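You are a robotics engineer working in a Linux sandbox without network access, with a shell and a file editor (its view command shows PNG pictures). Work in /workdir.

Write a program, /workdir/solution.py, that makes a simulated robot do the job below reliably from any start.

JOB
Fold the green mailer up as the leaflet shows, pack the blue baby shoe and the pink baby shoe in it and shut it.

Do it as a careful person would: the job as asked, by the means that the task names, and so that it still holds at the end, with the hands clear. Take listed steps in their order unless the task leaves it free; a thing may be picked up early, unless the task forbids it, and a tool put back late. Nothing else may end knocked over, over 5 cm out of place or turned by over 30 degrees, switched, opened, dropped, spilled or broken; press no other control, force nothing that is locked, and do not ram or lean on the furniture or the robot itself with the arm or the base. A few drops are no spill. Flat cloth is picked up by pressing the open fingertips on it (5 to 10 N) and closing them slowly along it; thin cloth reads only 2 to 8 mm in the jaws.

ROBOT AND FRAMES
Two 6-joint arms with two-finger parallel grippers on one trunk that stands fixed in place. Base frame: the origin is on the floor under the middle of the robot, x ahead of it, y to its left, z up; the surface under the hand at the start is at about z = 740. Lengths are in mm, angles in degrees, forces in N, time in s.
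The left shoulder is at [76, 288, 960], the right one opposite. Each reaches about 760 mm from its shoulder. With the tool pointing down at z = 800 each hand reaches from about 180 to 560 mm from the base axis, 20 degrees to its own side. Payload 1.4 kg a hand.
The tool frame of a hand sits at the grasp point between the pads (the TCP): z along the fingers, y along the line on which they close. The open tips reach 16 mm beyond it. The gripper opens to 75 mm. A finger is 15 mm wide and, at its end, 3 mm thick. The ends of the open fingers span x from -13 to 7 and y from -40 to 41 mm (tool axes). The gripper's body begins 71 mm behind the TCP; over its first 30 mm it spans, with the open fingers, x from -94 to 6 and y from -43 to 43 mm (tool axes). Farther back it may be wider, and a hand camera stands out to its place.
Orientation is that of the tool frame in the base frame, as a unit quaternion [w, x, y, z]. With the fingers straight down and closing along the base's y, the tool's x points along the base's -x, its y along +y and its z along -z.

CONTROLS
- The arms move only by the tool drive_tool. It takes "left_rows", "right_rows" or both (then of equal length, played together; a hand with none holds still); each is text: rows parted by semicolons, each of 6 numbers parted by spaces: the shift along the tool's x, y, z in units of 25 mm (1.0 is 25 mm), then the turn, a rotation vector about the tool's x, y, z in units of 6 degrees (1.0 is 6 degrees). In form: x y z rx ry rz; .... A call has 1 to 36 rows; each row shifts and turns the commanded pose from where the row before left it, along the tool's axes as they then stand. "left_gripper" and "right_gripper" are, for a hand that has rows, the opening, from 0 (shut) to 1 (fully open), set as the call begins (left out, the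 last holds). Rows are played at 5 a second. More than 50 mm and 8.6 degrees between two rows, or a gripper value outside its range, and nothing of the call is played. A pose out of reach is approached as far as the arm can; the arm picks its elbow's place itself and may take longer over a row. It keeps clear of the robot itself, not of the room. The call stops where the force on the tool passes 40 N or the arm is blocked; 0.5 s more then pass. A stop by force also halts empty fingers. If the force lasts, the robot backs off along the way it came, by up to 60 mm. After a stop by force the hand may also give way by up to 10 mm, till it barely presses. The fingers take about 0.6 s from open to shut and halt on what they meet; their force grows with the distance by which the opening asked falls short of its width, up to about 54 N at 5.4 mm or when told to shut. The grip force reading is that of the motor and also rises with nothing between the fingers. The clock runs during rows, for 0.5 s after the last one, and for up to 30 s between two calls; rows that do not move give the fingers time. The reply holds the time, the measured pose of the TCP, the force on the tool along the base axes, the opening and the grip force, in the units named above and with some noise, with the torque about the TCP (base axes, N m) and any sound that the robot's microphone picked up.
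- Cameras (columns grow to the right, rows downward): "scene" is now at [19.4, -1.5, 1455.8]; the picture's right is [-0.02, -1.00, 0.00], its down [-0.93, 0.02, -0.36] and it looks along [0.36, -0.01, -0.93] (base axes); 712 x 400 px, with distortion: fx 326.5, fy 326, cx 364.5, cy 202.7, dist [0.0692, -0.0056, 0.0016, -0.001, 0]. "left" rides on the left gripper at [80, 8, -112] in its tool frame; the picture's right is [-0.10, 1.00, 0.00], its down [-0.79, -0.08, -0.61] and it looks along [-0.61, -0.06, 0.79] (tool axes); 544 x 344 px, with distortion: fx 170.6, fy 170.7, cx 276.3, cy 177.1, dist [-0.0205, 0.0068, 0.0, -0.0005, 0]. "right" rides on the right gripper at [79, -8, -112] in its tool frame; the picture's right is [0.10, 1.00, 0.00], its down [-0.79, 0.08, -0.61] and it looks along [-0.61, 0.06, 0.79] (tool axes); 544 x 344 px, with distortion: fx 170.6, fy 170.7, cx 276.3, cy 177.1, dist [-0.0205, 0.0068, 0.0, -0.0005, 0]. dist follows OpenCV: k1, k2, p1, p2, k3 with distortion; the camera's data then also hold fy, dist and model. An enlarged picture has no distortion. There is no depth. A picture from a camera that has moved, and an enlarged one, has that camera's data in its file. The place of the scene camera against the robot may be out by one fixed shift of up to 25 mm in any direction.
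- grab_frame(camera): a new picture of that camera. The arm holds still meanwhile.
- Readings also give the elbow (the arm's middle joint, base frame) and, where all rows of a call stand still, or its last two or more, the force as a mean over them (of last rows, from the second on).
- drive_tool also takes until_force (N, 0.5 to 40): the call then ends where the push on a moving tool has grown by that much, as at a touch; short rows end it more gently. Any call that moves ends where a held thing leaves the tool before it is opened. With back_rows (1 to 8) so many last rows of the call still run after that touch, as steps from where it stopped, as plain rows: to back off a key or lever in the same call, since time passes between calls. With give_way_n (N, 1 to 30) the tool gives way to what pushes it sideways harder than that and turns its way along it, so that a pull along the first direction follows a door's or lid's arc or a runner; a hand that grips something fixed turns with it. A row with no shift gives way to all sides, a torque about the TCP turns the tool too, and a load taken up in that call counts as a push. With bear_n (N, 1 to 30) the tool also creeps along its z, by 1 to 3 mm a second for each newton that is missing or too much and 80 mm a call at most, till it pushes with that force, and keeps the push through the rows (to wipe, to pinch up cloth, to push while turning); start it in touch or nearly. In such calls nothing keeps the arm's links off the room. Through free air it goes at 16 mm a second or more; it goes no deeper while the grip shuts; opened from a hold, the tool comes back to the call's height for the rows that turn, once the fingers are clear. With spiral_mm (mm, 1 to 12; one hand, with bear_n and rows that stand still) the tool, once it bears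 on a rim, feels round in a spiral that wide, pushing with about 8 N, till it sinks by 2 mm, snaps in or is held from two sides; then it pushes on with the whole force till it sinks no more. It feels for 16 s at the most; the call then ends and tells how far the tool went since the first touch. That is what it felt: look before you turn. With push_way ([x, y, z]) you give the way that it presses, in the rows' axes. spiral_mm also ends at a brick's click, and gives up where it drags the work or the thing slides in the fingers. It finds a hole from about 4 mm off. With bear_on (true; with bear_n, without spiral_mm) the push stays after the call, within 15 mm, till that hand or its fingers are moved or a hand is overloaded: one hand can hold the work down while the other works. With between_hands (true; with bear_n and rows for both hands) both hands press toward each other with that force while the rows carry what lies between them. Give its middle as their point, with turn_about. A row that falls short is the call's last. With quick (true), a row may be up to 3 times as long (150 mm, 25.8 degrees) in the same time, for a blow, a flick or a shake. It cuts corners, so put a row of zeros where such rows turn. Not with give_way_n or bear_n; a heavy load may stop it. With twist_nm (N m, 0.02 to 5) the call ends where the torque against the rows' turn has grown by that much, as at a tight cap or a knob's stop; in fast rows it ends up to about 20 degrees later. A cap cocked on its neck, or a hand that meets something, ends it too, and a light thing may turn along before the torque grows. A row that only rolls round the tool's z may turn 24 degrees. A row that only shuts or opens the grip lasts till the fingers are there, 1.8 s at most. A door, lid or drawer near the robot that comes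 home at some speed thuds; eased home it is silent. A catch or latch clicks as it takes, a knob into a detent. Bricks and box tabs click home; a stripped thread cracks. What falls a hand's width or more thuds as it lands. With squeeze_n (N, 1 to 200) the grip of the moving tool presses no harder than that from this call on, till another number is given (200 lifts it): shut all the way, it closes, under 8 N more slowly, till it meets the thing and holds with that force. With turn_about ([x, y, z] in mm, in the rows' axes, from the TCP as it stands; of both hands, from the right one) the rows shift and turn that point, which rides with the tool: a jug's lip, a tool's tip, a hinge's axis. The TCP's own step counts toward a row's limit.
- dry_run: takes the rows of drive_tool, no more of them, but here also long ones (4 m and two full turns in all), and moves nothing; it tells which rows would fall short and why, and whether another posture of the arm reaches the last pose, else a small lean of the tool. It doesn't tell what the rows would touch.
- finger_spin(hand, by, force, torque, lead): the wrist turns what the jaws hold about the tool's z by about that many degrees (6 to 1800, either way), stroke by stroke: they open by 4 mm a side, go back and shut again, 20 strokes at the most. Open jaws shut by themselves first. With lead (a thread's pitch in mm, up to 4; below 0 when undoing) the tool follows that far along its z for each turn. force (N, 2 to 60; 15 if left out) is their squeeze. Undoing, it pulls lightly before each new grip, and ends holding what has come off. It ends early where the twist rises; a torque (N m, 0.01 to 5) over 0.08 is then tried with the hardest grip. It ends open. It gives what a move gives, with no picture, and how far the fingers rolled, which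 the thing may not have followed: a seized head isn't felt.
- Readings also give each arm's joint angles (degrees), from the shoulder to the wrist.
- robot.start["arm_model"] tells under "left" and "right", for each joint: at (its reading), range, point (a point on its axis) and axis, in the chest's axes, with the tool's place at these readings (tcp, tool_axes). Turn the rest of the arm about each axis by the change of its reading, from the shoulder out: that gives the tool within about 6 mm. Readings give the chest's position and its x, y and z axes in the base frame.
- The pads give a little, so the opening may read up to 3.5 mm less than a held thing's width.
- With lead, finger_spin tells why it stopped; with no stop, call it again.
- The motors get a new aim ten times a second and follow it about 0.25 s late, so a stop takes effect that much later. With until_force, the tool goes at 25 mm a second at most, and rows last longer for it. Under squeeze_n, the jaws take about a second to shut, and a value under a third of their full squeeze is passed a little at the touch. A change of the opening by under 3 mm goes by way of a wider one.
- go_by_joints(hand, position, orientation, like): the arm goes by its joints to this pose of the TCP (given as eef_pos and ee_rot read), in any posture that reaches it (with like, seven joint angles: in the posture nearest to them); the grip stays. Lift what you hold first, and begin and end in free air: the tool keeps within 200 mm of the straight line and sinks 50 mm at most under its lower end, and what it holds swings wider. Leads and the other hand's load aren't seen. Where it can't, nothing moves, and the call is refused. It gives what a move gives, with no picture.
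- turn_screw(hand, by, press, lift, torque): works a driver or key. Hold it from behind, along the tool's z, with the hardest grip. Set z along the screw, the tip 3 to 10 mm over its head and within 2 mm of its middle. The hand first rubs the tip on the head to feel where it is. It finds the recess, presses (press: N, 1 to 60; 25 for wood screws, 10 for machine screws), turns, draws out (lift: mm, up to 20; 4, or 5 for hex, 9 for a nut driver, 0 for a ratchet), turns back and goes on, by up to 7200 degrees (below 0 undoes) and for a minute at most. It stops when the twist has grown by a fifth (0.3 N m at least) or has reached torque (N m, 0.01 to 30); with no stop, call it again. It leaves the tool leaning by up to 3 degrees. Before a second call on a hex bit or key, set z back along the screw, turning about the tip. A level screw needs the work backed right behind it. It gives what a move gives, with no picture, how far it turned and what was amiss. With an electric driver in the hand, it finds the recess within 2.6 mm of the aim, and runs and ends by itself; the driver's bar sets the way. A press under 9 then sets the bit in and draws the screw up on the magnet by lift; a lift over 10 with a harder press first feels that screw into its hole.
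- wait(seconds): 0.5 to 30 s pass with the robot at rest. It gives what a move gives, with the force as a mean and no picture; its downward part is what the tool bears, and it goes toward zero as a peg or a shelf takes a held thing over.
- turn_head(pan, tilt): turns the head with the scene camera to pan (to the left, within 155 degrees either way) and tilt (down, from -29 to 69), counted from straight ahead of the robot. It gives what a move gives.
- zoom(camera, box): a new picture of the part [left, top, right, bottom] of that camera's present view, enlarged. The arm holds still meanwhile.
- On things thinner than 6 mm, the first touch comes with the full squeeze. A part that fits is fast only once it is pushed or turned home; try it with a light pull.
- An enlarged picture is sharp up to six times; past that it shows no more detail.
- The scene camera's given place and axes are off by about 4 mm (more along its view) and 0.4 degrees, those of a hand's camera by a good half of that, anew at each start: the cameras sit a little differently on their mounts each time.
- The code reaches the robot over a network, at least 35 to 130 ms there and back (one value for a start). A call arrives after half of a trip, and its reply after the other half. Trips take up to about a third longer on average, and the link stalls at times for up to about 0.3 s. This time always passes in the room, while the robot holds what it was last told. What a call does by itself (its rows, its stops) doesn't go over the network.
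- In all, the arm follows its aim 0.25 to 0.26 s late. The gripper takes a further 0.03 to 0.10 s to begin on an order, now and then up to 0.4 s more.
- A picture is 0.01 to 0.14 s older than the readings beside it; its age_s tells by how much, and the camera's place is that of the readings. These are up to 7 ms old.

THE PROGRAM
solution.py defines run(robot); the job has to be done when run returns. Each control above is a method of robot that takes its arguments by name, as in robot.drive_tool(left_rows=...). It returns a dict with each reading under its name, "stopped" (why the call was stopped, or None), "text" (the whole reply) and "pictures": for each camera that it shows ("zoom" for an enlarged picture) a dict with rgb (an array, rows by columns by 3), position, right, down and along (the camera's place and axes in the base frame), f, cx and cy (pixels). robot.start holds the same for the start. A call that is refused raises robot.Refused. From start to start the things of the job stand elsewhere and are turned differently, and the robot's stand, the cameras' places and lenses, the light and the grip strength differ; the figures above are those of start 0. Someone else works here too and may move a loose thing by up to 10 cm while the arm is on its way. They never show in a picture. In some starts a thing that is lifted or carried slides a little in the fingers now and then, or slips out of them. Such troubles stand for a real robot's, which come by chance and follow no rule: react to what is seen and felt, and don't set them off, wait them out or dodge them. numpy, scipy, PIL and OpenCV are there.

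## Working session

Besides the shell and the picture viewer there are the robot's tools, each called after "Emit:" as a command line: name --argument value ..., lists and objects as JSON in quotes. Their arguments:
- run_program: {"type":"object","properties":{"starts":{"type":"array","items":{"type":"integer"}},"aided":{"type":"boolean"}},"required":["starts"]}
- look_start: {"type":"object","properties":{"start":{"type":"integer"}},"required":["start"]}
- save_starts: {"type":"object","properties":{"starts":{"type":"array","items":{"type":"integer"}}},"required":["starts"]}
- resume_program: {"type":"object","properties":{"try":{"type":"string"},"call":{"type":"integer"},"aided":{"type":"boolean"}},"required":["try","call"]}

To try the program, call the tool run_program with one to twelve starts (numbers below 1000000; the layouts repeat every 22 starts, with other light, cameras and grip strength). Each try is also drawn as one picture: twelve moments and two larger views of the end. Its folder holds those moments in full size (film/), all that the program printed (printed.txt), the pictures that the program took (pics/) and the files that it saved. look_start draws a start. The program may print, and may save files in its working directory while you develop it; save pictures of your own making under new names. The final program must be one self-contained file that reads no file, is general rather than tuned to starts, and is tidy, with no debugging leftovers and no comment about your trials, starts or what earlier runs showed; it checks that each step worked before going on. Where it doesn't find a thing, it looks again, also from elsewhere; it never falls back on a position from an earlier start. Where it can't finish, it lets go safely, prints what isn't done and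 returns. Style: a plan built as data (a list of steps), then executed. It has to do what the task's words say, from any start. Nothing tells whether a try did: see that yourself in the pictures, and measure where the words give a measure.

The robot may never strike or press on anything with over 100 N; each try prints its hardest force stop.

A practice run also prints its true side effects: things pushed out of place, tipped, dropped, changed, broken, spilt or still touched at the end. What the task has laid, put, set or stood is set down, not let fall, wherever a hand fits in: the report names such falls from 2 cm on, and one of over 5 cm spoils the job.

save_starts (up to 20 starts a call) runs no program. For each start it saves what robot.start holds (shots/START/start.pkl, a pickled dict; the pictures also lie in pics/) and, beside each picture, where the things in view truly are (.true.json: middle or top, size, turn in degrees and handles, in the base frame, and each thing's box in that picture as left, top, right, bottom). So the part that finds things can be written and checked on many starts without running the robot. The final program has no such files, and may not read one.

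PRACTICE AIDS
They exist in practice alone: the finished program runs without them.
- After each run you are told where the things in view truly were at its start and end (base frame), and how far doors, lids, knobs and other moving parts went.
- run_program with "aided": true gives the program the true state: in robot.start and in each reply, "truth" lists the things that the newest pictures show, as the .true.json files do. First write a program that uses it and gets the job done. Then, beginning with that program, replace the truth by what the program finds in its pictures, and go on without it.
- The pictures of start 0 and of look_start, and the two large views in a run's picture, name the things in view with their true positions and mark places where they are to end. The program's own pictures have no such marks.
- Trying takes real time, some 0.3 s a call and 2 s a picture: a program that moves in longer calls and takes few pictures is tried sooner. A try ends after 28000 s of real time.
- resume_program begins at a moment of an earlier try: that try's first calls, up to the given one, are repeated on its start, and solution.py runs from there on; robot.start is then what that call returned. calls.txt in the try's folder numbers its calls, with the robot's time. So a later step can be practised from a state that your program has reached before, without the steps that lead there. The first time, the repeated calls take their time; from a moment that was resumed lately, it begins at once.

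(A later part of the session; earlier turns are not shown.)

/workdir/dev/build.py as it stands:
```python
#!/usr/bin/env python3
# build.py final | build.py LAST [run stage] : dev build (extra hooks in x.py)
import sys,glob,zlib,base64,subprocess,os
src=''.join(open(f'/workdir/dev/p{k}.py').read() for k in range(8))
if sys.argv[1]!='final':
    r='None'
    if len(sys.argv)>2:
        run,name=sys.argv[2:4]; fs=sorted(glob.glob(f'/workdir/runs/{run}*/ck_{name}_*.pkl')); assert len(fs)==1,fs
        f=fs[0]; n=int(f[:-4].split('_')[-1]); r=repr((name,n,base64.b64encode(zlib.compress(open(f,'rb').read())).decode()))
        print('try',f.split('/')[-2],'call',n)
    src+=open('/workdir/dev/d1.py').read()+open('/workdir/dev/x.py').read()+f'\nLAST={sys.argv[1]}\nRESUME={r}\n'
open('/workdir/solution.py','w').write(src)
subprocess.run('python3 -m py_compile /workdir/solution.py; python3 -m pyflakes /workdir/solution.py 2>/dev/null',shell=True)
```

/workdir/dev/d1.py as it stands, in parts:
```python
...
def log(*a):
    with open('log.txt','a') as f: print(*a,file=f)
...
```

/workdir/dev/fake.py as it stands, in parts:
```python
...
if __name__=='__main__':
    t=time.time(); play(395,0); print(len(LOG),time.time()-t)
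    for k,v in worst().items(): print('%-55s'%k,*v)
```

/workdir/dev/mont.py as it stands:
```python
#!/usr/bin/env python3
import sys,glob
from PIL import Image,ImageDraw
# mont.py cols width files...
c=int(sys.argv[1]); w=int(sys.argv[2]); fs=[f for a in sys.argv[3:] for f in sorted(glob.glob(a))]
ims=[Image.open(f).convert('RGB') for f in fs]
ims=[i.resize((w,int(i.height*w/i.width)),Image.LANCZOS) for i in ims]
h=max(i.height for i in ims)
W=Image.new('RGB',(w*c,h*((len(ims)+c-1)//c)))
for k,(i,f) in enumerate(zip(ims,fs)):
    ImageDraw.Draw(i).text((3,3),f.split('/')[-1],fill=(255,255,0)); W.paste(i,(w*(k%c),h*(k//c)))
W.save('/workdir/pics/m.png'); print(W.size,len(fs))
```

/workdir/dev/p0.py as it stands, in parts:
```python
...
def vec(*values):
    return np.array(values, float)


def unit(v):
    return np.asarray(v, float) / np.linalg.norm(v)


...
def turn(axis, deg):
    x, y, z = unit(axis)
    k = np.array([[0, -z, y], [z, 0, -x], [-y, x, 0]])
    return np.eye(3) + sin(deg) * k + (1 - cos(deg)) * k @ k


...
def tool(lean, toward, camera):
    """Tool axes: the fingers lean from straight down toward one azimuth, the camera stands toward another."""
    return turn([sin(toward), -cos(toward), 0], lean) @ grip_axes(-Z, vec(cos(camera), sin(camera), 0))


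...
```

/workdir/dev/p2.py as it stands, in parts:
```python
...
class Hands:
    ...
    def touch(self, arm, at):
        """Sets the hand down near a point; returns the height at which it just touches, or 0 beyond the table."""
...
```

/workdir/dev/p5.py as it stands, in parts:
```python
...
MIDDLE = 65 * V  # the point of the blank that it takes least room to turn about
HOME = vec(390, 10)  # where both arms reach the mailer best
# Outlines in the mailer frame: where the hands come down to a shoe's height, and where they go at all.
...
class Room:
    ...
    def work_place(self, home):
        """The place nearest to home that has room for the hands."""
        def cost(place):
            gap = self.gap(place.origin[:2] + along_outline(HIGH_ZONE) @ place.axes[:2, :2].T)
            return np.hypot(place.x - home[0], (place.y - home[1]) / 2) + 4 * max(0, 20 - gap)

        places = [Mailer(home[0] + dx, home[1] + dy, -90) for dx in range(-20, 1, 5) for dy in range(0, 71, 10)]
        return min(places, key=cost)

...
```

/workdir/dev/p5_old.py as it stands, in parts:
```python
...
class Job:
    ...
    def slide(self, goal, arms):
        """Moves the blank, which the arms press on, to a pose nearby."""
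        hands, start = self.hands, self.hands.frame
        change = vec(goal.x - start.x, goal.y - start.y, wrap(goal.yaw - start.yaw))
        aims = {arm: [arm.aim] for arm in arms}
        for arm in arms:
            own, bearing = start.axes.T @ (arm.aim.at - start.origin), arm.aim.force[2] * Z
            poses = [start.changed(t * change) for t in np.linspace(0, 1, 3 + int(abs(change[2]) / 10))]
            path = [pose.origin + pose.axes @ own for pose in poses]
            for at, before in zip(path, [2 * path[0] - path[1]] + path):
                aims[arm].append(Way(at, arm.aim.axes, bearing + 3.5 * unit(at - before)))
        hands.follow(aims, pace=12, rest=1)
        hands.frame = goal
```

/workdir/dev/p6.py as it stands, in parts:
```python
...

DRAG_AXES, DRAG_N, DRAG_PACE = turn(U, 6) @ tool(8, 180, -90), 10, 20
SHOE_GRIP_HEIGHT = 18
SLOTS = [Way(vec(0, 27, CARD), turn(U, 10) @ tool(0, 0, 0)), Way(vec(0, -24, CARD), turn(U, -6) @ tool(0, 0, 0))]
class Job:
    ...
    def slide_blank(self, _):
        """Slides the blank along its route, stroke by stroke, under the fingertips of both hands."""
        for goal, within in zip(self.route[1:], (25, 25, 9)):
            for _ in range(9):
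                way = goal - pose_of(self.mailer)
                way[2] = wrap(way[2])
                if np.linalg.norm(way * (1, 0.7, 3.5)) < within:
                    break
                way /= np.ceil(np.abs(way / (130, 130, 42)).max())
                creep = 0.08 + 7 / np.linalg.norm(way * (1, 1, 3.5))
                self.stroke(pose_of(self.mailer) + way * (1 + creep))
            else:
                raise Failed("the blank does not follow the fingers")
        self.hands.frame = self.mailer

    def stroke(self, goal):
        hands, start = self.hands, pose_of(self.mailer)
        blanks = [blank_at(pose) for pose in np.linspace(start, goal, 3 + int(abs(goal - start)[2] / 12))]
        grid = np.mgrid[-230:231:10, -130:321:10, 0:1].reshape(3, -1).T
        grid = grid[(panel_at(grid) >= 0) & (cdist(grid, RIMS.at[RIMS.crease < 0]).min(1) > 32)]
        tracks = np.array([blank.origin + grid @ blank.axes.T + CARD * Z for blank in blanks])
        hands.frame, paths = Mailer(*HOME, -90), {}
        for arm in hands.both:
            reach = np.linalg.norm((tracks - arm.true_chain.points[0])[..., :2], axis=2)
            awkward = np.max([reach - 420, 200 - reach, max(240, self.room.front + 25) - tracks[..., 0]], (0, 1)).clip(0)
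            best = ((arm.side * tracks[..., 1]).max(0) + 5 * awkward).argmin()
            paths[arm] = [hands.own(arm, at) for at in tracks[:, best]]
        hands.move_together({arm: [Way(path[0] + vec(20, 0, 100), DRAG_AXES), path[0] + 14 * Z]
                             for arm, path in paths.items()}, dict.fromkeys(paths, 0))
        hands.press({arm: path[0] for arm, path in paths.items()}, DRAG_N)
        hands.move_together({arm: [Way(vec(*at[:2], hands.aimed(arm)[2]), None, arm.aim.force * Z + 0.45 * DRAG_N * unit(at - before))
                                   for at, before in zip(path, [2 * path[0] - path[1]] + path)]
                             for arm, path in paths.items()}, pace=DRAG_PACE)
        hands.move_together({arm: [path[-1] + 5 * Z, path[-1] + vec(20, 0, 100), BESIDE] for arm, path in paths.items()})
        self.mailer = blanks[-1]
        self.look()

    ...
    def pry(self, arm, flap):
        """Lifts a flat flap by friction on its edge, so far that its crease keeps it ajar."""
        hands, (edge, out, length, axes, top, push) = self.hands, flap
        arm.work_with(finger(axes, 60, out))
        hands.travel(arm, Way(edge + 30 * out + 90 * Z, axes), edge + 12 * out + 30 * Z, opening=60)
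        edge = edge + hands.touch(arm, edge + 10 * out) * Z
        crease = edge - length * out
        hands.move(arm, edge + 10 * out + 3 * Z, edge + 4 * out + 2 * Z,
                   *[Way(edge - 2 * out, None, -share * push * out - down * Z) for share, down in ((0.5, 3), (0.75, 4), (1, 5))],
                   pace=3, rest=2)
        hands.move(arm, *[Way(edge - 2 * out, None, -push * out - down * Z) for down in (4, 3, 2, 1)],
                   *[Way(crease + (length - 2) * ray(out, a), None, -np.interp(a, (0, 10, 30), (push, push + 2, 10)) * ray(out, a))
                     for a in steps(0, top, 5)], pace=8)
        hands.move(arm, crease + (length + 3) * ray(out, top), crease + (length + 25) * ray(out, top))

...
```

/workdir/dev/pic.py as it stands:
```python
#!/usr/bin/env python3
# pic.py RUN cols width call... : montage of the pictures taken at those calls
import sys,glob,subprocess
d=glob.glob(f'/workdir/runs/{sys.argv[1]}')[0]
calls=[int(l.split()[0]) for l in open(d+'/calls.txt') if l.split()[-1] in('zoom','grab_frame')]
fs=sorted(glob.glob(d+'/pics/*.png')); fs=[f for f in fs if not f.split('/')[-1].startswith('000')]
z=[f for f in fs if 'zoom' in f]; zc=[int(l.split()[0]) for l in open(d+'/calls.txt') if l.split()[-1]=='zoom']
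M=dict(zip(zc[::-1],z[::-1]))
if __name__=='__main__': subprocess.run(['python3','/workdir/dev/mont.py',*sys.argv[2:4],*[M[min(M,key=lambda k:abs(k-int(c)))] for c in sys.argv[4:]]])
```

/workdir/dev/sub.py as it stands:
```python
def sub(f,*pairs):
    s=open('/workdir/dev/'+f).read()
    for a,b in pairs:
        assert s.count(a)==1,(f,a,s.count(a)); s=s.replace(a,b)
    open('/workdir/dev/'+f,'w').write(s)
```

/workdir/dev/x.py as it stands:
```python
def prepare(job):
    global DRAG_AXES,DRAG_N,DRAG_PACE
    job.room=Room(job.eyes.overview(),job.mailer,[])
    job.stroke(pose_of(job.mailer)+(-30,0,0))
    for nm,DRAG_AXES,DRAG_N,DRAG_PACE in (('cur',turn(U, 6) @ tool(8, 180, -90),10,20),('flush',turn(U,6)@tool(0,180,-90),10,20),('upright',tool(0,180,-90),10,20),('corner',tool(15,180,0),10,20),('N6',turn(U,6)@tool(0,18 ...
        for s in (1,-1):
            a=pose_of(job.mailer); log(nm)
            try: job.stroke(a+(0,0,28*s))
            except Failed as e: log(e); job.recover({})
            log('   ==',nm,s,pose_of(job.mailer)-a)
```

```bash
cd /workdir/runs/069*; grep -e == -e cut log.txt | cut -c1-170; grep -A1 'press' trace.txt | grep -B1 'slide_blank\| stroke |' | grep -v '^--' | tr -s ' ' | sed 's/q\[[^]]*\]//g; s/w0//g' | cut -c1-190 | head -28
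```

```text
   == cur 1 [-3.6 -6.3 21.2]
   == cur -1 [  6.3   2.3 -20.3]
   == flush 1 [-9.  -5.4 21.3]
a move was cut short (stopped in row 10 (right hand): the force on the tool passed its limit at 40 N (the readings are from after the stop); the commanded pose is now the
   == flush -1 [  7.4   1.5 -15.5]
   == upright 1 [-7.5 -6.7 22.8]
   == upright -1 [  3.9   2.3 -20.2]
   == corner 1 [-11.5 -14.1  18.8]
   == corner -1 [  5.3   1.  -19.3]
   == N6 1 [-21.4 -19.9  13.6]
   == N6 -1 [  1.3   0.1 -17. ]
   == slow 1 [-12.   -4.4  22.5]
a move was cut short (left hand out of reach, approached as far as the arm can: row 2 (row 2: the arm would meet the robot's body; short by 3.0 mm and 1.0 degrees))
   == slow -1 [-0.4 -0.2 -0.2]
52 87.7 stroke>press | l [128.8 -9.7 2.6] e[3.7 -4.5 -3.1] F[0.3 0.8 10.1]   | r [249.2 -7.2 2.6] e[3.6 -4.4 -3.6] F[-0.2 0.4 10.2]   
53 89.0 stroke | l [128.8 -39.7 2.6] e[2.4 7.6 -3.9] F[3.6 6.5 14.6]   | r [249.2 -37.2 2.6] e[3.2 11.1 -4.3] F[1.2 6.5 15.5]   
61 101.0 stroke>press | l [127.4 -28.9 2.6] e[2.9 -4.5 -3.2] F[0.1 2.1 14. ]   | r [250.6 -22. 2.6] e[3.3 -4.8 -3. ] F[-0.2 0.5 9.8]   
62 103.6 stroke | l [81. -100.4 2.6] e[3.6 4.2 -2.7] F[4.9 5.6 16.9]   | r [249.5 83.2 2.6] e[7.2 -10. -4.1] F[2.1 -5.6 9.2]   
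69 115.0 stroke>press | l [89.2 -88.8 2.6] e[3.2 -2.8 -2.8] F[0.8 0.6 11.4]   | r [260.7 54.1 2.6] e[3.1 -5.2 -4.2] F[0.1 0.3 10.1]   
70 117.7 stroke | l [126.8 -12.3 2.6] e[7.4 -5.4 -2.6] F[-0.6 -4.8 6.7]   | r [249.3 -50.4 2.6] e[2.3 12.3 -3.9] F[1.7 6.5 13.9]   
77 129.4 stroke>press | l [122.6 -28.7 2.2] e[1.5 -4.6 -2.5] F[1. -1.2 8.6]   | r [255.2 -16.1 2.2] e[1.2 -5.3 -2.8] F[0.4 2.4 12.5]   
78 132.0 stroke | l [75.2 -99.5 2.2] e[3.8 -1.1 -2.1] F[3.8 3.8 11.2]   | r [252.5 89. 2.2] e[3.7 -16.1 -4.2] F[3.1 -5.6 12.2]   
85 144.0 stroke>press | l [84.1 -93.8 2.2] e[1.9 -3.8 -2.3] F[-0. 0.2 11.2]   | r [263.3 55.2 2.2] e[0.4 -5.4 -3.6] F[0.6 -1. 10.3]   
86 146.7 stroke | l [123. -18. 2.2] e[-0.5 -14.7 -1.3] F[0.1 3.5 4. ]   | r [253.7 -49.5 2.2] e[3.2 28.6 -1.7] F[-0.1 -2.5 2. ] w14  stopped in row 10 (right hand): the force on the tool pas
96 163.4 stroke>press | l [111.8 -46.7 1.6] e[2.2 -7.7 -2.3] F[0.5 1.7 11.2]   | r [252.9 -13.4 1.6] e[2.1 -2.1 -2.8] F[1.2 0.9 10.5]   
97 166.1 stroke | l [57.4 -112.3 1.6] e[1.5 -8.4 -1.3] F[2.5 -0.3 5.5]   | r [248.9 88.3 1.6] e[2.1 -7.9 -3.7] F[0.6 -6. 9.1]   
103 176.9 stroke>press | l [63.1 -109.8 1.6] e[1. -6.9 -1.7] F[0.6 -1.6 9.3]   | r [262.5 82.2 1.6] e[0.9 -1.3 -3.6] F[-0.8 3.8 13. ]   
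104 179.6 stroke | l [111.3 -39.5 1.6] e[2.4 -8.8 -2.1] F[-1.2 -5.8 8.3]   | r [266.4 -22.9 1.6] e[0.5 12.8 -3.9] F[1.2 8.4 17.6]   
110 191.9 stroke>press | l [99.1 -48.7 3.2] e[0.7 -10.2 -2.2] F[-0.1 0.2 9.8]   | r [254.5 -16.3 3.2] e[0.7 -2.6 -2.5] F[1.7 -2.4 8.8]   
111 194.6 stroke | l [46.5 -110.6 3.2] e[-2.3 -11.9 -1.2] F[3.2 1.2 5. ]   | r [250.6 84. 3.2] e[0.2 10.6 -2.4] F[0.7 -2.8 2.6]   
118 209.5 stroke>press | l [54.3 -114.7 3.2] e[2.1 -8.8 -2.1] F[-0.1 1. 13.3]   | r [275.7 69.8 3.2] e[0.1 -2.1 -3.4] F[-0.1 -1. 9.1]   
119 212.2 stroke | l [100.9 -43.3 3.2] e[-0.4 -16.6 -2.2] F[-3.5 -6.9 13.5]   | r [277. -35.4 3.2] e[1. 10.1 -3.4] F[0. 5.6 10.1]   
127 226.3 stroke>press | l [86.6 -53.8 2.2] e[1.2 -9.1 -2.1] F[0.2 -0.3 5.4]   | r [267.3 -24. 2.2] e[0.2 -1.4 -2.1] F[0.7 -2.2 3.2]   
128 228.7 stroke | l [34.4 -116.1 2.2] e[3. -5.9 -1.5] F[4. 1.2 7.3]   | r [264.1 76.3 2.2] e[-2.3 10. -1.4] F[1. -2.2 -0.1]   
136 241.5 stroke>press | l [47.6 -118.3 2.2] e[0.8 -7.8 -1.3] F[1.2 -1.1 2.8]   | r [299. 32.5 2.2] e[-0.1 -2.2 -2.6] F[0.3 0.5 6.9]   
137 243.9 stroke | l [86.9 -42.6 2.2] e[2.1 -10.8 -2. ] F[0.2 -4. 4.4]   | r [289.9 -72.3 2.2] e[2.6 16.4 -1.5] F[1.7 5.2 10.1]   
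143 254.6 stroke>press | l [57.2 -61.2 2.2] e[1.2 -8.2 -2.4] F[-1.3 2. 12.1]   | r [299.5 -30.6 2.2] e[0.5 -2.1 -2.4] F[0.1 -1.2 11.3]   
144 258.9 stroke | l [12.1 -120.5 2.2] e[0.2 -11.5 -1.6] F[3.6 1. 7. ]   | r [288.5 74. 2.2] e[-0.6 -3.5 -2.8] F[1.9 -4.2 4.9]   
152 272.3 stroke>press | l [18.8 -122.7 2.2] e[1.7 -6.7 -1.5] F[0.9 -1.4 5.8]   | r [299.1 42.1 2.2] e[-0.7 -1.1 -3.1] F[0.4 -2. 8.7]   
153 273.4 stroke | l [58. -59.3 2.2] e[-36.4 -68.6 -1.4] F[1.7 -3.1 4.9]   | r [300. -63.1 2.2] e[-1.3 101.5 -3.3] F[-0.7 1. 12.4]   
```

```bash
cd /workdir/dev; python3 - <<'E'
from sub import sub
sub('p6.py',('''DRAG_AXES), path[0]''','''turn(U, 4) @ tool(4, 180, -90)), path[0]'''),('''for arm, path in paths.items()}, DRAG_N)''','''for arm, path in paths.items()}, 10)'''),('0.45 * DRAG_N * unit(at - before)','5 * unit(at - before)'),('''paths.items()}, pace=DRAG_PACE)''','''paths.items()}, pace=11)'''),
('''DRAG_AXES, DRAG_N, DRAG_PACE = turn(U, 6) @ tool(8, 180, -90), 10, 20
''',''),('max(240, self.room.front + 25)','max(290, self.room.front + 25)'),('(130, 130, 42)','(130, 130, 36)'),
('creep = 0.08 + 7 /','creep = 0.1 + 9 /'),('(1, 0.7, 3.5)) < within','(1.2, 0.6, 3.5)) < within'),('for _ in range(9):','for _ in range(10):'),
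('''edge = edge + hands.touch(arm, edge + 10 * out) * Z''','''edge = edge + hands.touch(arm, edge + 9 * out) * Z'''),('edge + 10 * out + 3 * Z','edge + 9 * out + 3 * Z'))
sub('p5.py',('HOME = vec(390, 10)','HOME = vec(398, 10)'),('range(-20, 1, 5)','range(-25, 1, 5)'))
E
echo 'ATTEMPTS=3' > x.py; sed -i 's/play(395,0); print/play(402,10); print/' fake.py; python3 fake.py | sort -k1.56n | head -8; ./build.py None
```

```text
2254 5.004717826843262
park                                                    6 l 4 [ 312.5  119.3 1001.6]
fold the tuck                                           14 r 4 [446.  -11.7 937.7]
lift the edge of the right inner flap                   16 l 4 [269. 440. 966.]
shut the lid                                            19 l 4 [402.  214.1 877.5]
fold the back wall up                                   20 l 5 [494.9 177.9 888.6]
stand the back wall upright                             21 l 5 [396.  223.6 896. ]
fold the left wing                                      24 l 5 [378.1 214.4 875.9]
```

```bash
cd /workdir/dev
cat > lg.sh <<'E'
#!/bin/bash
# lg.sh RUN [first step pattern]: compact logs
for d in /workdir/runs/$1_start*; do echo "== ${d##*/}"; grep -v -e errors -e '^find' -e '^learn' -e '  stroke' -e '  picked' -e '  set down' -e '^    \[' -e '^  front' -e 'peek' $d/log.txt | sed -n "/${2:-.}/,\$p" | sed -E 's/lift the edge of the /pry /; s/ the / /g; s/a move was cut short //; s/, approached as far as arm can//' | tr -s ' ' | cut -c1-${3:-200}; done
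E
chmod +x lg.sh
```

```text
(no output)
```

Emit:
run_program --starts '[3,9,14,17]' --aided true

```text
start 3: the program ran to its end; ended at 481 s after 265 calls; force stops 0; side effects: none; picture: runs/070_start3/film.png
truly, at the start (base frame, mm): green mailer middle [488.0, -71.0, 741.0], turned 53.0 degrees; blue baby shoe middle [442.0, 264.0, 768.0], turned -112.0 degrees; green mailer inside top [484.0, -68.0, 743.0], turned 53.0 degrees; pink baby shoe middle [348.0, -352.0, 768.0], turned -164.0 degrees; green mailer lid middle [328.0, 49.0, 741.0], turned to -0.0 degrees (shut 90.0, open 0.0); green mailer tuck flap middle [252.0, 106.0, 741.0], turned to -0.0 degrees (shut 90.0, open 0.0); green mailer right lid wing middle [390.0, 133.0, 741.0], turned to 0.0 degrees (shut 90.0, open 0.0); green mailer back wall middle [407.0, -10.0, 741.0], turned to -0.0 degrees (shut 90.0, open 0.0); green mailer left lid wing middle [265.0, -35.0, 741.0], turned to 0.0 degrees (shut 90.0, open 0.0); green mailer right back ear middle [476.0, 80.0, 741.0], turned to 0.0 degrees (shut 90.0, open 0.0); green mailer left back ear middle [340.0, -102.0, 741.0], turned to 0.0 degrees (shut 90.0, open 0.0); green mailer left wall top middle [389.0, -203.0, 741.0], turned to 0.0 degrees (shut 90.0, open 0.0); green mailer left inner wall middle [365.0, -234.0, 741.0], turned to 0.0 degrees (shut 90.0, open 0.0); green mailer left outer wall middle [413.0, -171.0, 741.0], turned to 0.0 degrees (shut 90.0, open 0.0); green mailer right outer wall middle [562.0, 30.0, 741.0], turned to 0.0 degrees (shut 90.0, open 0.0); green mailer left front ear middle [499.0, -221.0, 741.0], turned to -0.0 degrees (shut 90.0, open 0.0)
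truly, at the end (base frame, mm): green mailer middle [399.0, 14.0, 742.0], turned -91.0 degrees; blue baby shoe middle [468.0, 367.0, 768.0], turned -180.0 degrees; green mailer inside top [403.0, 14.0, 743.0], turned -91.0 degrees; pink baby shoe middle [352.0, -380.0, 768.0], turned -180.0 degrees; yellow duster middle [405.0, -650.0, 757.0]; green mailer left inner wall middle [403.0, 217.0, 751.0], turned to 14.9 degrees (shut 90.0, open 0.0); green mailer right inner wall middle [395.0, -189.0, 750.0], turned to 13.0 degrees (shut 90.0, open 0.0); green mailer left wall top middle [402.0, 179.0, 742.0], turned to -0.1 degrees (shut 90.0, open 0.0); green mailer left front ear middle [302.0, 129.0, 742.0], turned to 0.1 degrees (shut 90.0, open 0.0); green mailer right wall top middle [396.0, -151.0, 742.0], turned to -0.1 degrees (shut 90.0, open 0.0); green mailer left outer wall middle [401.0, 139.0, 742.0], turned to 0.0 degrees (shut 90.0, open 0.0); green mailer right front ear middle [298.0, -98.0, 742.0], turned to 0.0 degrees (shut 90.0, open 0.0); green mailer right outer wall middle [397.0, -111.0, 742.0], turned to 0.0 degrees (shut 90.0, open 0.0)
truly, parts that move: green mailer lid turns from 90 (shut) to 0 (open) degrees: -0 at the start, -0 to 0.1 on the way, -0 at the end; green mailer tuck flap turns from 90 (shut) to 0 (open) degrees: -0 at the start, -0 to 0.2 on the way, 0.2 at the end; green mailer right lid wing turns from 90 (shut) to 0 (open) degrees: 0 at the start, 0 to 0.2 on the way, 0.2 at the end; green mailer back wall turns from 90 (shut) to 0 (open) degrees: -0 at the start, -0.1 to -0 on the way, 0 at the end; green mailer left lid wing turns from 90 (shut) to 0 (open) degrees: 0 at the start, 0 to 34.2 on the way, 13.1 at the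 end; green mailer right back ear turns from 90 (shut) to 0 (open) degrees: 0 at the start, 0 to 0.2 on the way, 0.2 at the end; green mailer left back ear turns from 90 (shut) to 0 (open) degrees: 0 at the start, 0 to 0.2 on the way, 0.1 at the end; green mailer left wall top turns from 90 (shut) to 0 (open) degrees: 0 at the start, -0.1 to 12.7 on the way, -0.1 at the end
Trouble in the step 'lift the edge of the front flap': it measures front 1 degrees.
Trouble in the step 'lift the edge of the front flap': it measures front 1 degrees.
Trouble in the step 'lift the edge of the front flap': it measures front 1 degrees.
gave up at 7

start 9: the program ran to its end; ended at 401 s after 219 calls; force stops 0; side effects: none; picture: runs/070_start9/film.png
truly, at the start (base frame, mm): green mailer middle [436.0, 136.0, 741.0], turned -122.0 degrees; blue baby shoe middle [297.0, 466.0, 768.0], turned -146.0 degrees; green mailer inside top [440.0, 134.0, 743.0], turned -122.0 degrees; pink baby shoe middle [372.0, -291.0, 768.0], turned 63.0 degrees; yellow duster middle [305.0, -550.0, 757.0]; green mailer front wall middle [351.0, 189.0, 741.0], turned to 0.0 degrees (shut 90.0, open 0.0); green mailer left front ear middle [412.0, 285.0, 741.0], turned to -0.0 degrees (shut 90.0, open 0.0); green mailer right front ear middle [292.0, 91.0, 741.0], turned to -0.0 degrees (shut 90.0, open 0.0); green mailer left outer wall middle [502.0, 243.0, 741.0], turned to 0.0 degrees (shut 90.0, open 0.0); green mailer left wall top middle [523.0, 277.0, 741.0], turned to 0.0 degrees (shut 90.0, open 0.0); green mailer right outer wall middle [371.0, 30.0, 741.0], turned to 0.0 degrees (shut 90.0, open 0.0); green mailer left inner wall middle [543.0, 310.0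, 741.0], turned to 0.0 degrees (shut 90.0, open 0.0); green mailer right wall top middle [350.0, -4.0, 741.0], turned to 0.0 degrees (shut 90.0, open 0.0); green mailer back wall middle [522.0, 84.0, 741.0], turned to -0.0 degrees (shut 90.0, open 0.0); leaflet middle [636.0, -323.0, 873.0], turned -71.0 degrees; green mailer left back ear middle [581.0, 181.0, 741.0], turned to 0.0 degrees (shut 90.0, open 0.0)
truly, at the end (base frame, mm): green mailer middle [382.0, 90.0, 741.0], turned -91.0 degrees; blue baby shoe middle [297.0, 466.0, 768.0], turned -146.0 degrees; green mailer inside top [386.0, 90.0, 743.0], turned -91.0 degrees; pink baby shoe middle [373.0, -310.0, 768.0], turned -2.0 degrees; yellow duster middle [305.0, -550.0, 757.0]; green mailer left inner wall middle [387.0, 293.0, 751.0], turned to 14.6 degrees (shut 90.0, open 0.0); green mailer left wall top middle [386.0, 255.0, 742.0], turned to -0.1 degrees (shut 90.0, open 0.0); green mailer left front ear middle [286.0, 206.0, 742.0], turned to 0.2 degrees (shut 90.0, open 0.0); green mailer left outer wall middle [385.0, 215.0, 742.0], turned to 0.0 degrees (shut 90.0, open 0.0); leaflet middle [636.0, -323.0, 873.0], turned -71.0 degrees; green mailer left back ear middle [484.0, 201.0, 742.0], turned to 0.1 degrees (shut 90.0, open 0.0); green mailer right inner wall middle [377.0, -113.0, 750.0], turned to 14.3 degrees (shut 90.0, open 0.0); green mailer front wall middle [282.0, 92.0, 742.0], turned to 1.0 degrees (shut 90.0, open 0.0); green mailer right wall top middle [378.0, -75.0, 742.0], turned to -0.1 degrees (shut 90.0, open 0.0)
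truly, parts that move: green mailer front wall turns from 90 (shut) to 0 (open) degrees: 0 at the start, 0 to 1 on the way, 1 at the end; green mailer left front ear turns from 90 (shut) to 0 (open) degrees: -0 at the start, -0 to 0.2 on the way, 0.2 at the end; green mailer right front ear turns from 90 (shut) to 0 (open) degrees: -0 at the start, -0 to 0.1 on the way, 0.1 at the end; green mailer left outer wall turns from 90 (shut) to 0 (open) degrees: 0 at the start, 0 to 0 on the way, 0 at the end; green mailer left wall top turns from 90 (shut) to 0 (open) degrees: 0 at the start, -0.6 to 12.9 on the way, -0.1 at the end; green mailer right outer wall turns from 90 (shut) to 0 (open) degrees: 0 at the start, 0 to 0 on the way, 0 at the end; green mailer left inner wall turns from 90 (shut) to 0 (open) degrees: 0 at the start, 0 to 39.2 on the way, 14.6 at the end; green mailer right wall top turns from 90 (shut) to 0 (open) degrees: 0 at the start, -0.1 to 12.9 on the way, -0.1 at the end
Trouble in the step 'lift the edge of the front flap': it measures front 1 degrees.
Trouble in the step 'lift the edge of the front flap': it measures front 1 degrees.
Trouble in the step 'lift the edge of the front flap': it measures front 2 degrees.
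gave up at 7

start 14: the program ran to its end; ended at 454 s after 246 calls; force stops 0; side effects: none; picture: runs/070_start14/film.png
truly, at the start (base frame, mm): green mailer middle [502.0, -160.0, 741.0], turned 19.0 degrees; blue baby shoe middle [343.0, 278.0, 768.0], turned -44.0 degrees; green mailer inside top [500.0, -156.0, 743.0], turned 19.0 degrees; pink baby shoe middle [305.0, -538.0, 768.0], turned -23.0 degrees; yellow duster middle [355.0, -700.0, 757.0]; green mailer left lid wing middle [337.0, -6.0, 741.0], turned to 0.0 degrees (shut 90.0, open 0.0); green mailer left back ear middle [362.0, -104.0, 741.0], turned to 0.0 degrees (shut 90.0, open 0.0); green mailer lid middle [436.0, 28.0, 741.0], turned to -0.0 degrees (shut 90.0, open 0.0); green mailer tuck flap middle [405.0, 118.0, 741.0], turned to -0.0 degrees (shut 90.0, open 0.0); green mailer back wall middle [469.0, -65.0, 741.0], turned to -0.0 degrees (shut 90.0, open 0.0); green mailer left wall top middle [346.0, -214.0, 741.0], turned to 0.0 degrees (shut 90.0, open 0.0); green mailer left inner wall middle [309.0, -227.0, 741.0], turned to 0.0 degrees (shut 90.0, open 0.0); green mailer left outer wall middle [384.0, -201.0, 741.0], turned to 0.0 degrees (shut 90.0, open 0.0); green mailer right lid wing middle [535.0, 63.0, 741.0], turned to 0.0 degrees (shut 90.0, open 0.0); green mailer right back ear middle [577.0, -29.0, 741.0], turned to 0.0 degrees (shut 90.0, open 0.0); green mailer left front ear middle [427.0, -291.0, 741.0], turned to -0.0 degrees (shut 90.0, open 0.0)
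truly, at the end (base frame, mm): green mailer middle [386.0, 4.0, 741.0], turned -91.0 degrees; blue baby shoe middle [470.0, 337.0, 768.0], turned -1.0 degrees; green mailer inside top [390.0, 4.0, 743.0], turned -91.0 degrees; pink baby shoe middle [305.0, -538.0, 768.0], turned -23.0 degrees; yellow duster middle [355.0, -700.0, 757.0]; green mailer left inner wall middle [388.0, 207.0, 750.0], turned to 14.0 degrees (shut 90.0, open 0.0); green mailer right inner wall middle [384.0, -199.0, 750.0], turned to 13.9 degrees (shut 90.0, open 0.0); green mailer left wall top middle [387.0, 169.0, 742.0], turned to -0.1 degrees (shut 90.0, open 0.0); green mailer right wall top middle [384.0, -161.0, 742.0], turned to -0.1 degrees (shut 90.0, open 0.0); green mailer left front ear middle [288.0, 119.0, 743.0], turned to 0.2 degrees (shut 90.0, open 0.0); green mailer left outer wall middle [387.0, 129.0, 742.0], turned to 0.0 degrees (shut 90.0, open 0.0); green mailer right front ear middle [285.0, -109.0, 743.0], turned to 0.0 degrees (shut 90.0, open 0.0); green mailer right outer wall middle [384.0, -121.0, 742.0], turned to 0.0 degrees (shut 90.0, open 0.0); leaflet middle [655.0, -570.0, 873.0], turned -75.0 degrees
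truly, parts that move: green mailer left lid wing turns from 90 (shut) to 0 (open) degrees: 0 at the start, 0 to 31 on the way, 11 at the end; green mailer left back ear turns from 90 (shut) to 0 (open) degrees: 0 at the start, -0.1 to 0.2 on the way, 0.1 at the end; green mailer lid turns from 90 (shut) to 0 (open) degrees: -0 at the start, -0 to -0 on the way, -0 at the end; green mailer tuck flap turns from 90 (shut) to 0 (open) degrees: -0 at the start, -0 to 0.2 on the way, 0.2 at the end; green mailer back wall turns from 90 (shut) to 0 (open) degrees: -0 at the start, -0.1 to -0 on the way, 0 at the end; green mailer left wall top turns from 90 (shut) to 0 (open) degrees: 0 at the start, -0.1 to 13.2 on the way, -0.1 at the end; green mailer left inner wall turns from 90 (shut) to 0 (open) degrees: 0 at the start, 0 to 38.2 on the way, 14 at the end; green mailer left outer wall turns from 90 (shut) to 0 (open) degrees: 0 at the start, 0 to 0 on the way, 0 at the end
Trouble in the step 'lift the edge of the front flap': it measures front 1 degrees.
Trouble in the step 'lift the edge of the front flap': it measures front 1 degrees.
Trouble in the step 'lift the edge of the front flap': it measures front 3 degrees.
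gave up at 7

start 17: the program ran to its end; ended at 789 s after 331 calls; force stops 0; side effects: none; picture: runs/070_start17/film.png
truly, at the start (base frame, mm): green mailer middle [486.0, 44.0, 741.0], turned 129.0 degrees; blue baby shoe middle [528.0, 386.0, 768.0], turned -147.0 degrees; green mailer inside top [483.0, 41.0, 743.0], turned 129.0 degrees; pink baby shoe middle [592.0, -239.0, 768.0], turned 32.0 degrees; yellow duster middle [455.0, -500.0, 757.0]; green mailer tuck flap middle [257.0, -141.0, 741.0], turned to -0.0 degrees (shut 90.0, open 0.0); green mailer left lid wing middle [397.0, -163.0, 741.0], turned to 0.0 degrees (shut 90.0, open 0.0); green mailer right inner wall middle [358.0, 203.0, 741.0], turned to 0.0 degrees (shut 90.0, open 0.0); green mailer right wall top middle [383.0, 172.0, 741.0], turned to 0.0 degrees (shut 90.0, open 0.0); green mailer lid middle [331.0, -82.0, 741.0], turned to -0.0 degrees (shut 90.0, open 0.0); green mailer left back ear middle [481.0, -107.0, 741.0], turned to 0.0 degrees (shut 90.0, open 0.0); green mailer right outer wall middle [408.0, 141.0, 741.0], turned to 0.0 degrees (shut 90.0, open 0.0)
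truly, at the end (base frame, mm): green mailer middle [402.0, 11.0, 742.0], turned -90.0 degrees; blue baby shoe middle [480.0, 384.0, 768.0], turned -180.0 degrees; green mailer inside top [406.0, 11.0, 744.0], turned -90.0 degrees; pink baby shoe middle [482.0, -342.0, 768.0], turned 0.0 degrees; yellow duster middle [455.0, -500.0, 757.0]; green mailer left inner wall middle [403.0, 214.0, 751.0], turned to 13.4 degrees (shut 90.0, open 0.0); green mailer right inner wall middle [400.0, -192.0, 751.0], turned to 14.0 degrees (shut 90.0, open 0.0); green mailer left wall top middle [403.0, 176.0, 742.0], turned to 1.2 degrees (shut 90.0, open 0.0); green mailer right wall top middle [400.0, -154.0, 742.0], turned to 0.3 degrees (shut 90.0, open 0.0); green mailer left outer wall middle [403.0, 136.0, 741.0], turned to 0.5 degrees (shut 90.0, open 0.0); green mailer left front ear middle [366.0, 98.0, 777.0], turned to 88.0 degrees (shut 90.0, open 0.0); green mailer right front ear middle [359.0, -90.0, 779.0], turned to 53.0 degrees (shut 90.0, open 0.0); green mailer right outer wall middle [400.0, -114.0, 743.0], turned to -1.1 degrees (shut 90.0, open 0.0); green mailer left back ear middle [477.0, 101.0, 785.0], turned to 79.8 degrees (shut 90.0, open 0.0)
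truly, parts that move: green mailer tuck flap turns from 90 (shut) to 0 (open) degrees: -0 at the start, -0 to 0.2 on the way, 0.1 at the end; green mailer left lid wing turns from 90 (shut) to 0 (open) degrees: 0 at the start, 0 to 39.7 on the way, 19 at the end; green mailer right inner wall turns from 90 (shut) to 0 (open) degrees: 0 at the start, 0 to 37.9 on the way, 14 at the end; green mailer right wall top turns from 90 (shut) to 0 (open) degrees: 0 at the start, -0.1 to 13.2 on the way, 0.3 at the end; green mailer lid turns from 90 (shut) to 0 (open) degrees: -0 at the start, -0.9 to 12.7 on the way, -0.7 at the end; green mailer left back ear turns from 90 (shut) to 0 (open) degrees: 0 at the start, -24.3 to 137 on the way, 79.8 at the end; green mailer right outer wall turns from 90 (shut) to 0 (open) degrees: 0 at the start, -1.1 to 0 on the way, -1.1 at the end; green mailer right front ear turns from 90 (shut) to 0 (open) degrees: -0 at the start, -29.1 to 99.7 on the way, 53 at the end
Trouble in the step 'turn the right back ear inward': it measures right back ear -9 degrees.
Trouble in the step 'turn the right back ear inward': it measures right back ear -7 degrees.
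Trouble in the step 'turn the right back ear inward': it measures right back ear -5 degrees.
gave up at 12
```

```bash
/workdir/dev/lg.sh 070 slide
```

```text
== 070_start14
slide mailer to that place [112 200s] 378,6,-88 d(-5,5,-0)
pry right inner f [129 230s] 378,6,-88 d(-5,5,-0) Rinn=13/14
pry left inner fl [147 264s] 378,6,-88 d(-5,5,-0) Linn=13/14
pry left wing fla [165 298s] 378,6,-88 d(-5,5,-0) Lwin=10/11
 FAILED pry front flap :: it measures front 1 degrees [] [184 337s] 379,7,-89 d(-5,5,-0)
 FAILED pry front flap :: it measures front 1 degrees [] [210 388s] 379,8,-90 d(-5,5,-1)
 FAILED pry front flap :: it measures front 3 degrees [] [235 438s] 381,9,-91 d(-5,5,0) fro=3/2
== 070_start17
slide mailer to that place [131 236s] 403,18,270 d(4,10,-0)
pry right inner f [148 266s] 403,17,270 d(4,10,-0) Rinn=14/14
pry left inner fl [166 300s] 403,17,270 d(4,10,-0) Linn=14/13
pry left wing fla [184 335s] 404,18,270 d(4,10,-0) Lwin=14/14
pry front flap [203 374s] 405,19,269 d(4,9,0) fro=29/29
lift back wall [222 413s] 405,19,269 d(4,9,0) bac=29/30
fold back wall up [238 467s] 405,20,269 d(4,10,-1) bac=86/86 RBear=-10/-10 LBear=-11/0 Lwin=20/19
fold front wall up [245 505s] 406,20,269 d(5,9,0) fro=87/88 RFear=-8/-14 LFear=-13/-14
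turn left front ear inward [250 526s] 406,20,269 d(5,9,0) fro=85/85 LFear=53/52
turn left back ear inward [255 549s] 405,20,269 d(4,9,0) bac=83/82 LBear=52/0
fold left ears in [263 585s] 405,21,269 d(4,10,-0) fro=82/80 bac=69/68 LFear=88/51 LBear=81/0 Lwin=24/19
turn right front ear inward [275 619s] 406,21,269 d(5,10,-0) fro=90/89 RFear=59/53 LFear=88/88 LBear=81/80
 FAILED turn right back ear inward :: it measures right back ear -9 degrees [] [280 642s] 406,21,269 d(5,10,0) bac=47/46
 FAILED turn right back ear inward :: it measures right back ear -7 degrees [] [300 697s] 406,21,269 d(4,10,0) bac=38/38 RBear=-7/-10
 FAILED turn right back ear inward :: it measures right back ear -5 degrees [] [320 751s] 406,21,269 d(4,10,-1) tilt1
== 070_start3
slide mailer to that place [128 228s] 397,15,-90 d(1,3,-0)
pry right inner f [144 256s] 397,14,-90 d(1,2,-0) Rinn=12/13
pry left inner fl [163 290s] 397,15,-90 d(1,3,-0) Linn=16/15
pry left wing fla [182 325s] 398,15,-90 d(2,3,-0) Lwin=13/13
 FAILED pry front flap :: it measures front 1 degrees [] [201 364s] 398,16,-91 d(1,3,-1)
 FAILED pry front flap :: it measures front 1 degrees [] [228 415s] 398,16,-91 d(1,3,-1)
 FAILED pry front flap :: it measures front 1 degrees [] [254 465s] 400,17,-91 d(1,3,-0)
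== 070_start9
slide mailer to that place [89 155s] 361,77,-91 d(-18,-10,0)
pry right inner f [107 186s] 361,77,-91 d(-18,-10,0) Rinn=14/14
pry left inner fl [125 220s] 361,77,-91 d(-18,-10,0) Linn=13/15
pry left wing fla [143 255s] 363,79,-90 d(-19,-10,1) Lwin=9/11
 FAILED pry front flap :: it measures front 1 degrees [] [161 291s] 363,80,-91 d(-19,-9,0)
 FAILED pry front flap :: it measures front 1 degrees [] [184 337s] 363,80,-91 d(-19,-9,0)
 FAILED pry front flap :: it measures front 2 degrees [] [208 385s] 364,80,-91 d(-18,-10,1)
```

```bash
cd /workdir; ls; wc -l dev/p*.py
```

```text
__pycache__
dev
pics
runs
shots
solution.py
start0
    82 dev/p0.py
   138 dev/p1.py
   115 dev/p1_old.py
   272 dev/p2.py
   249 dev/p2_old.py
   183 dev/p3.py
   141 dev/p3_old.py
    75 dev/p4.py
   197 dev/p5.py
    62 dev/p5_old.py
   563 dev/p6.py
   110 dev/p7.py
     9 dev/pic.py
  2196 total
```

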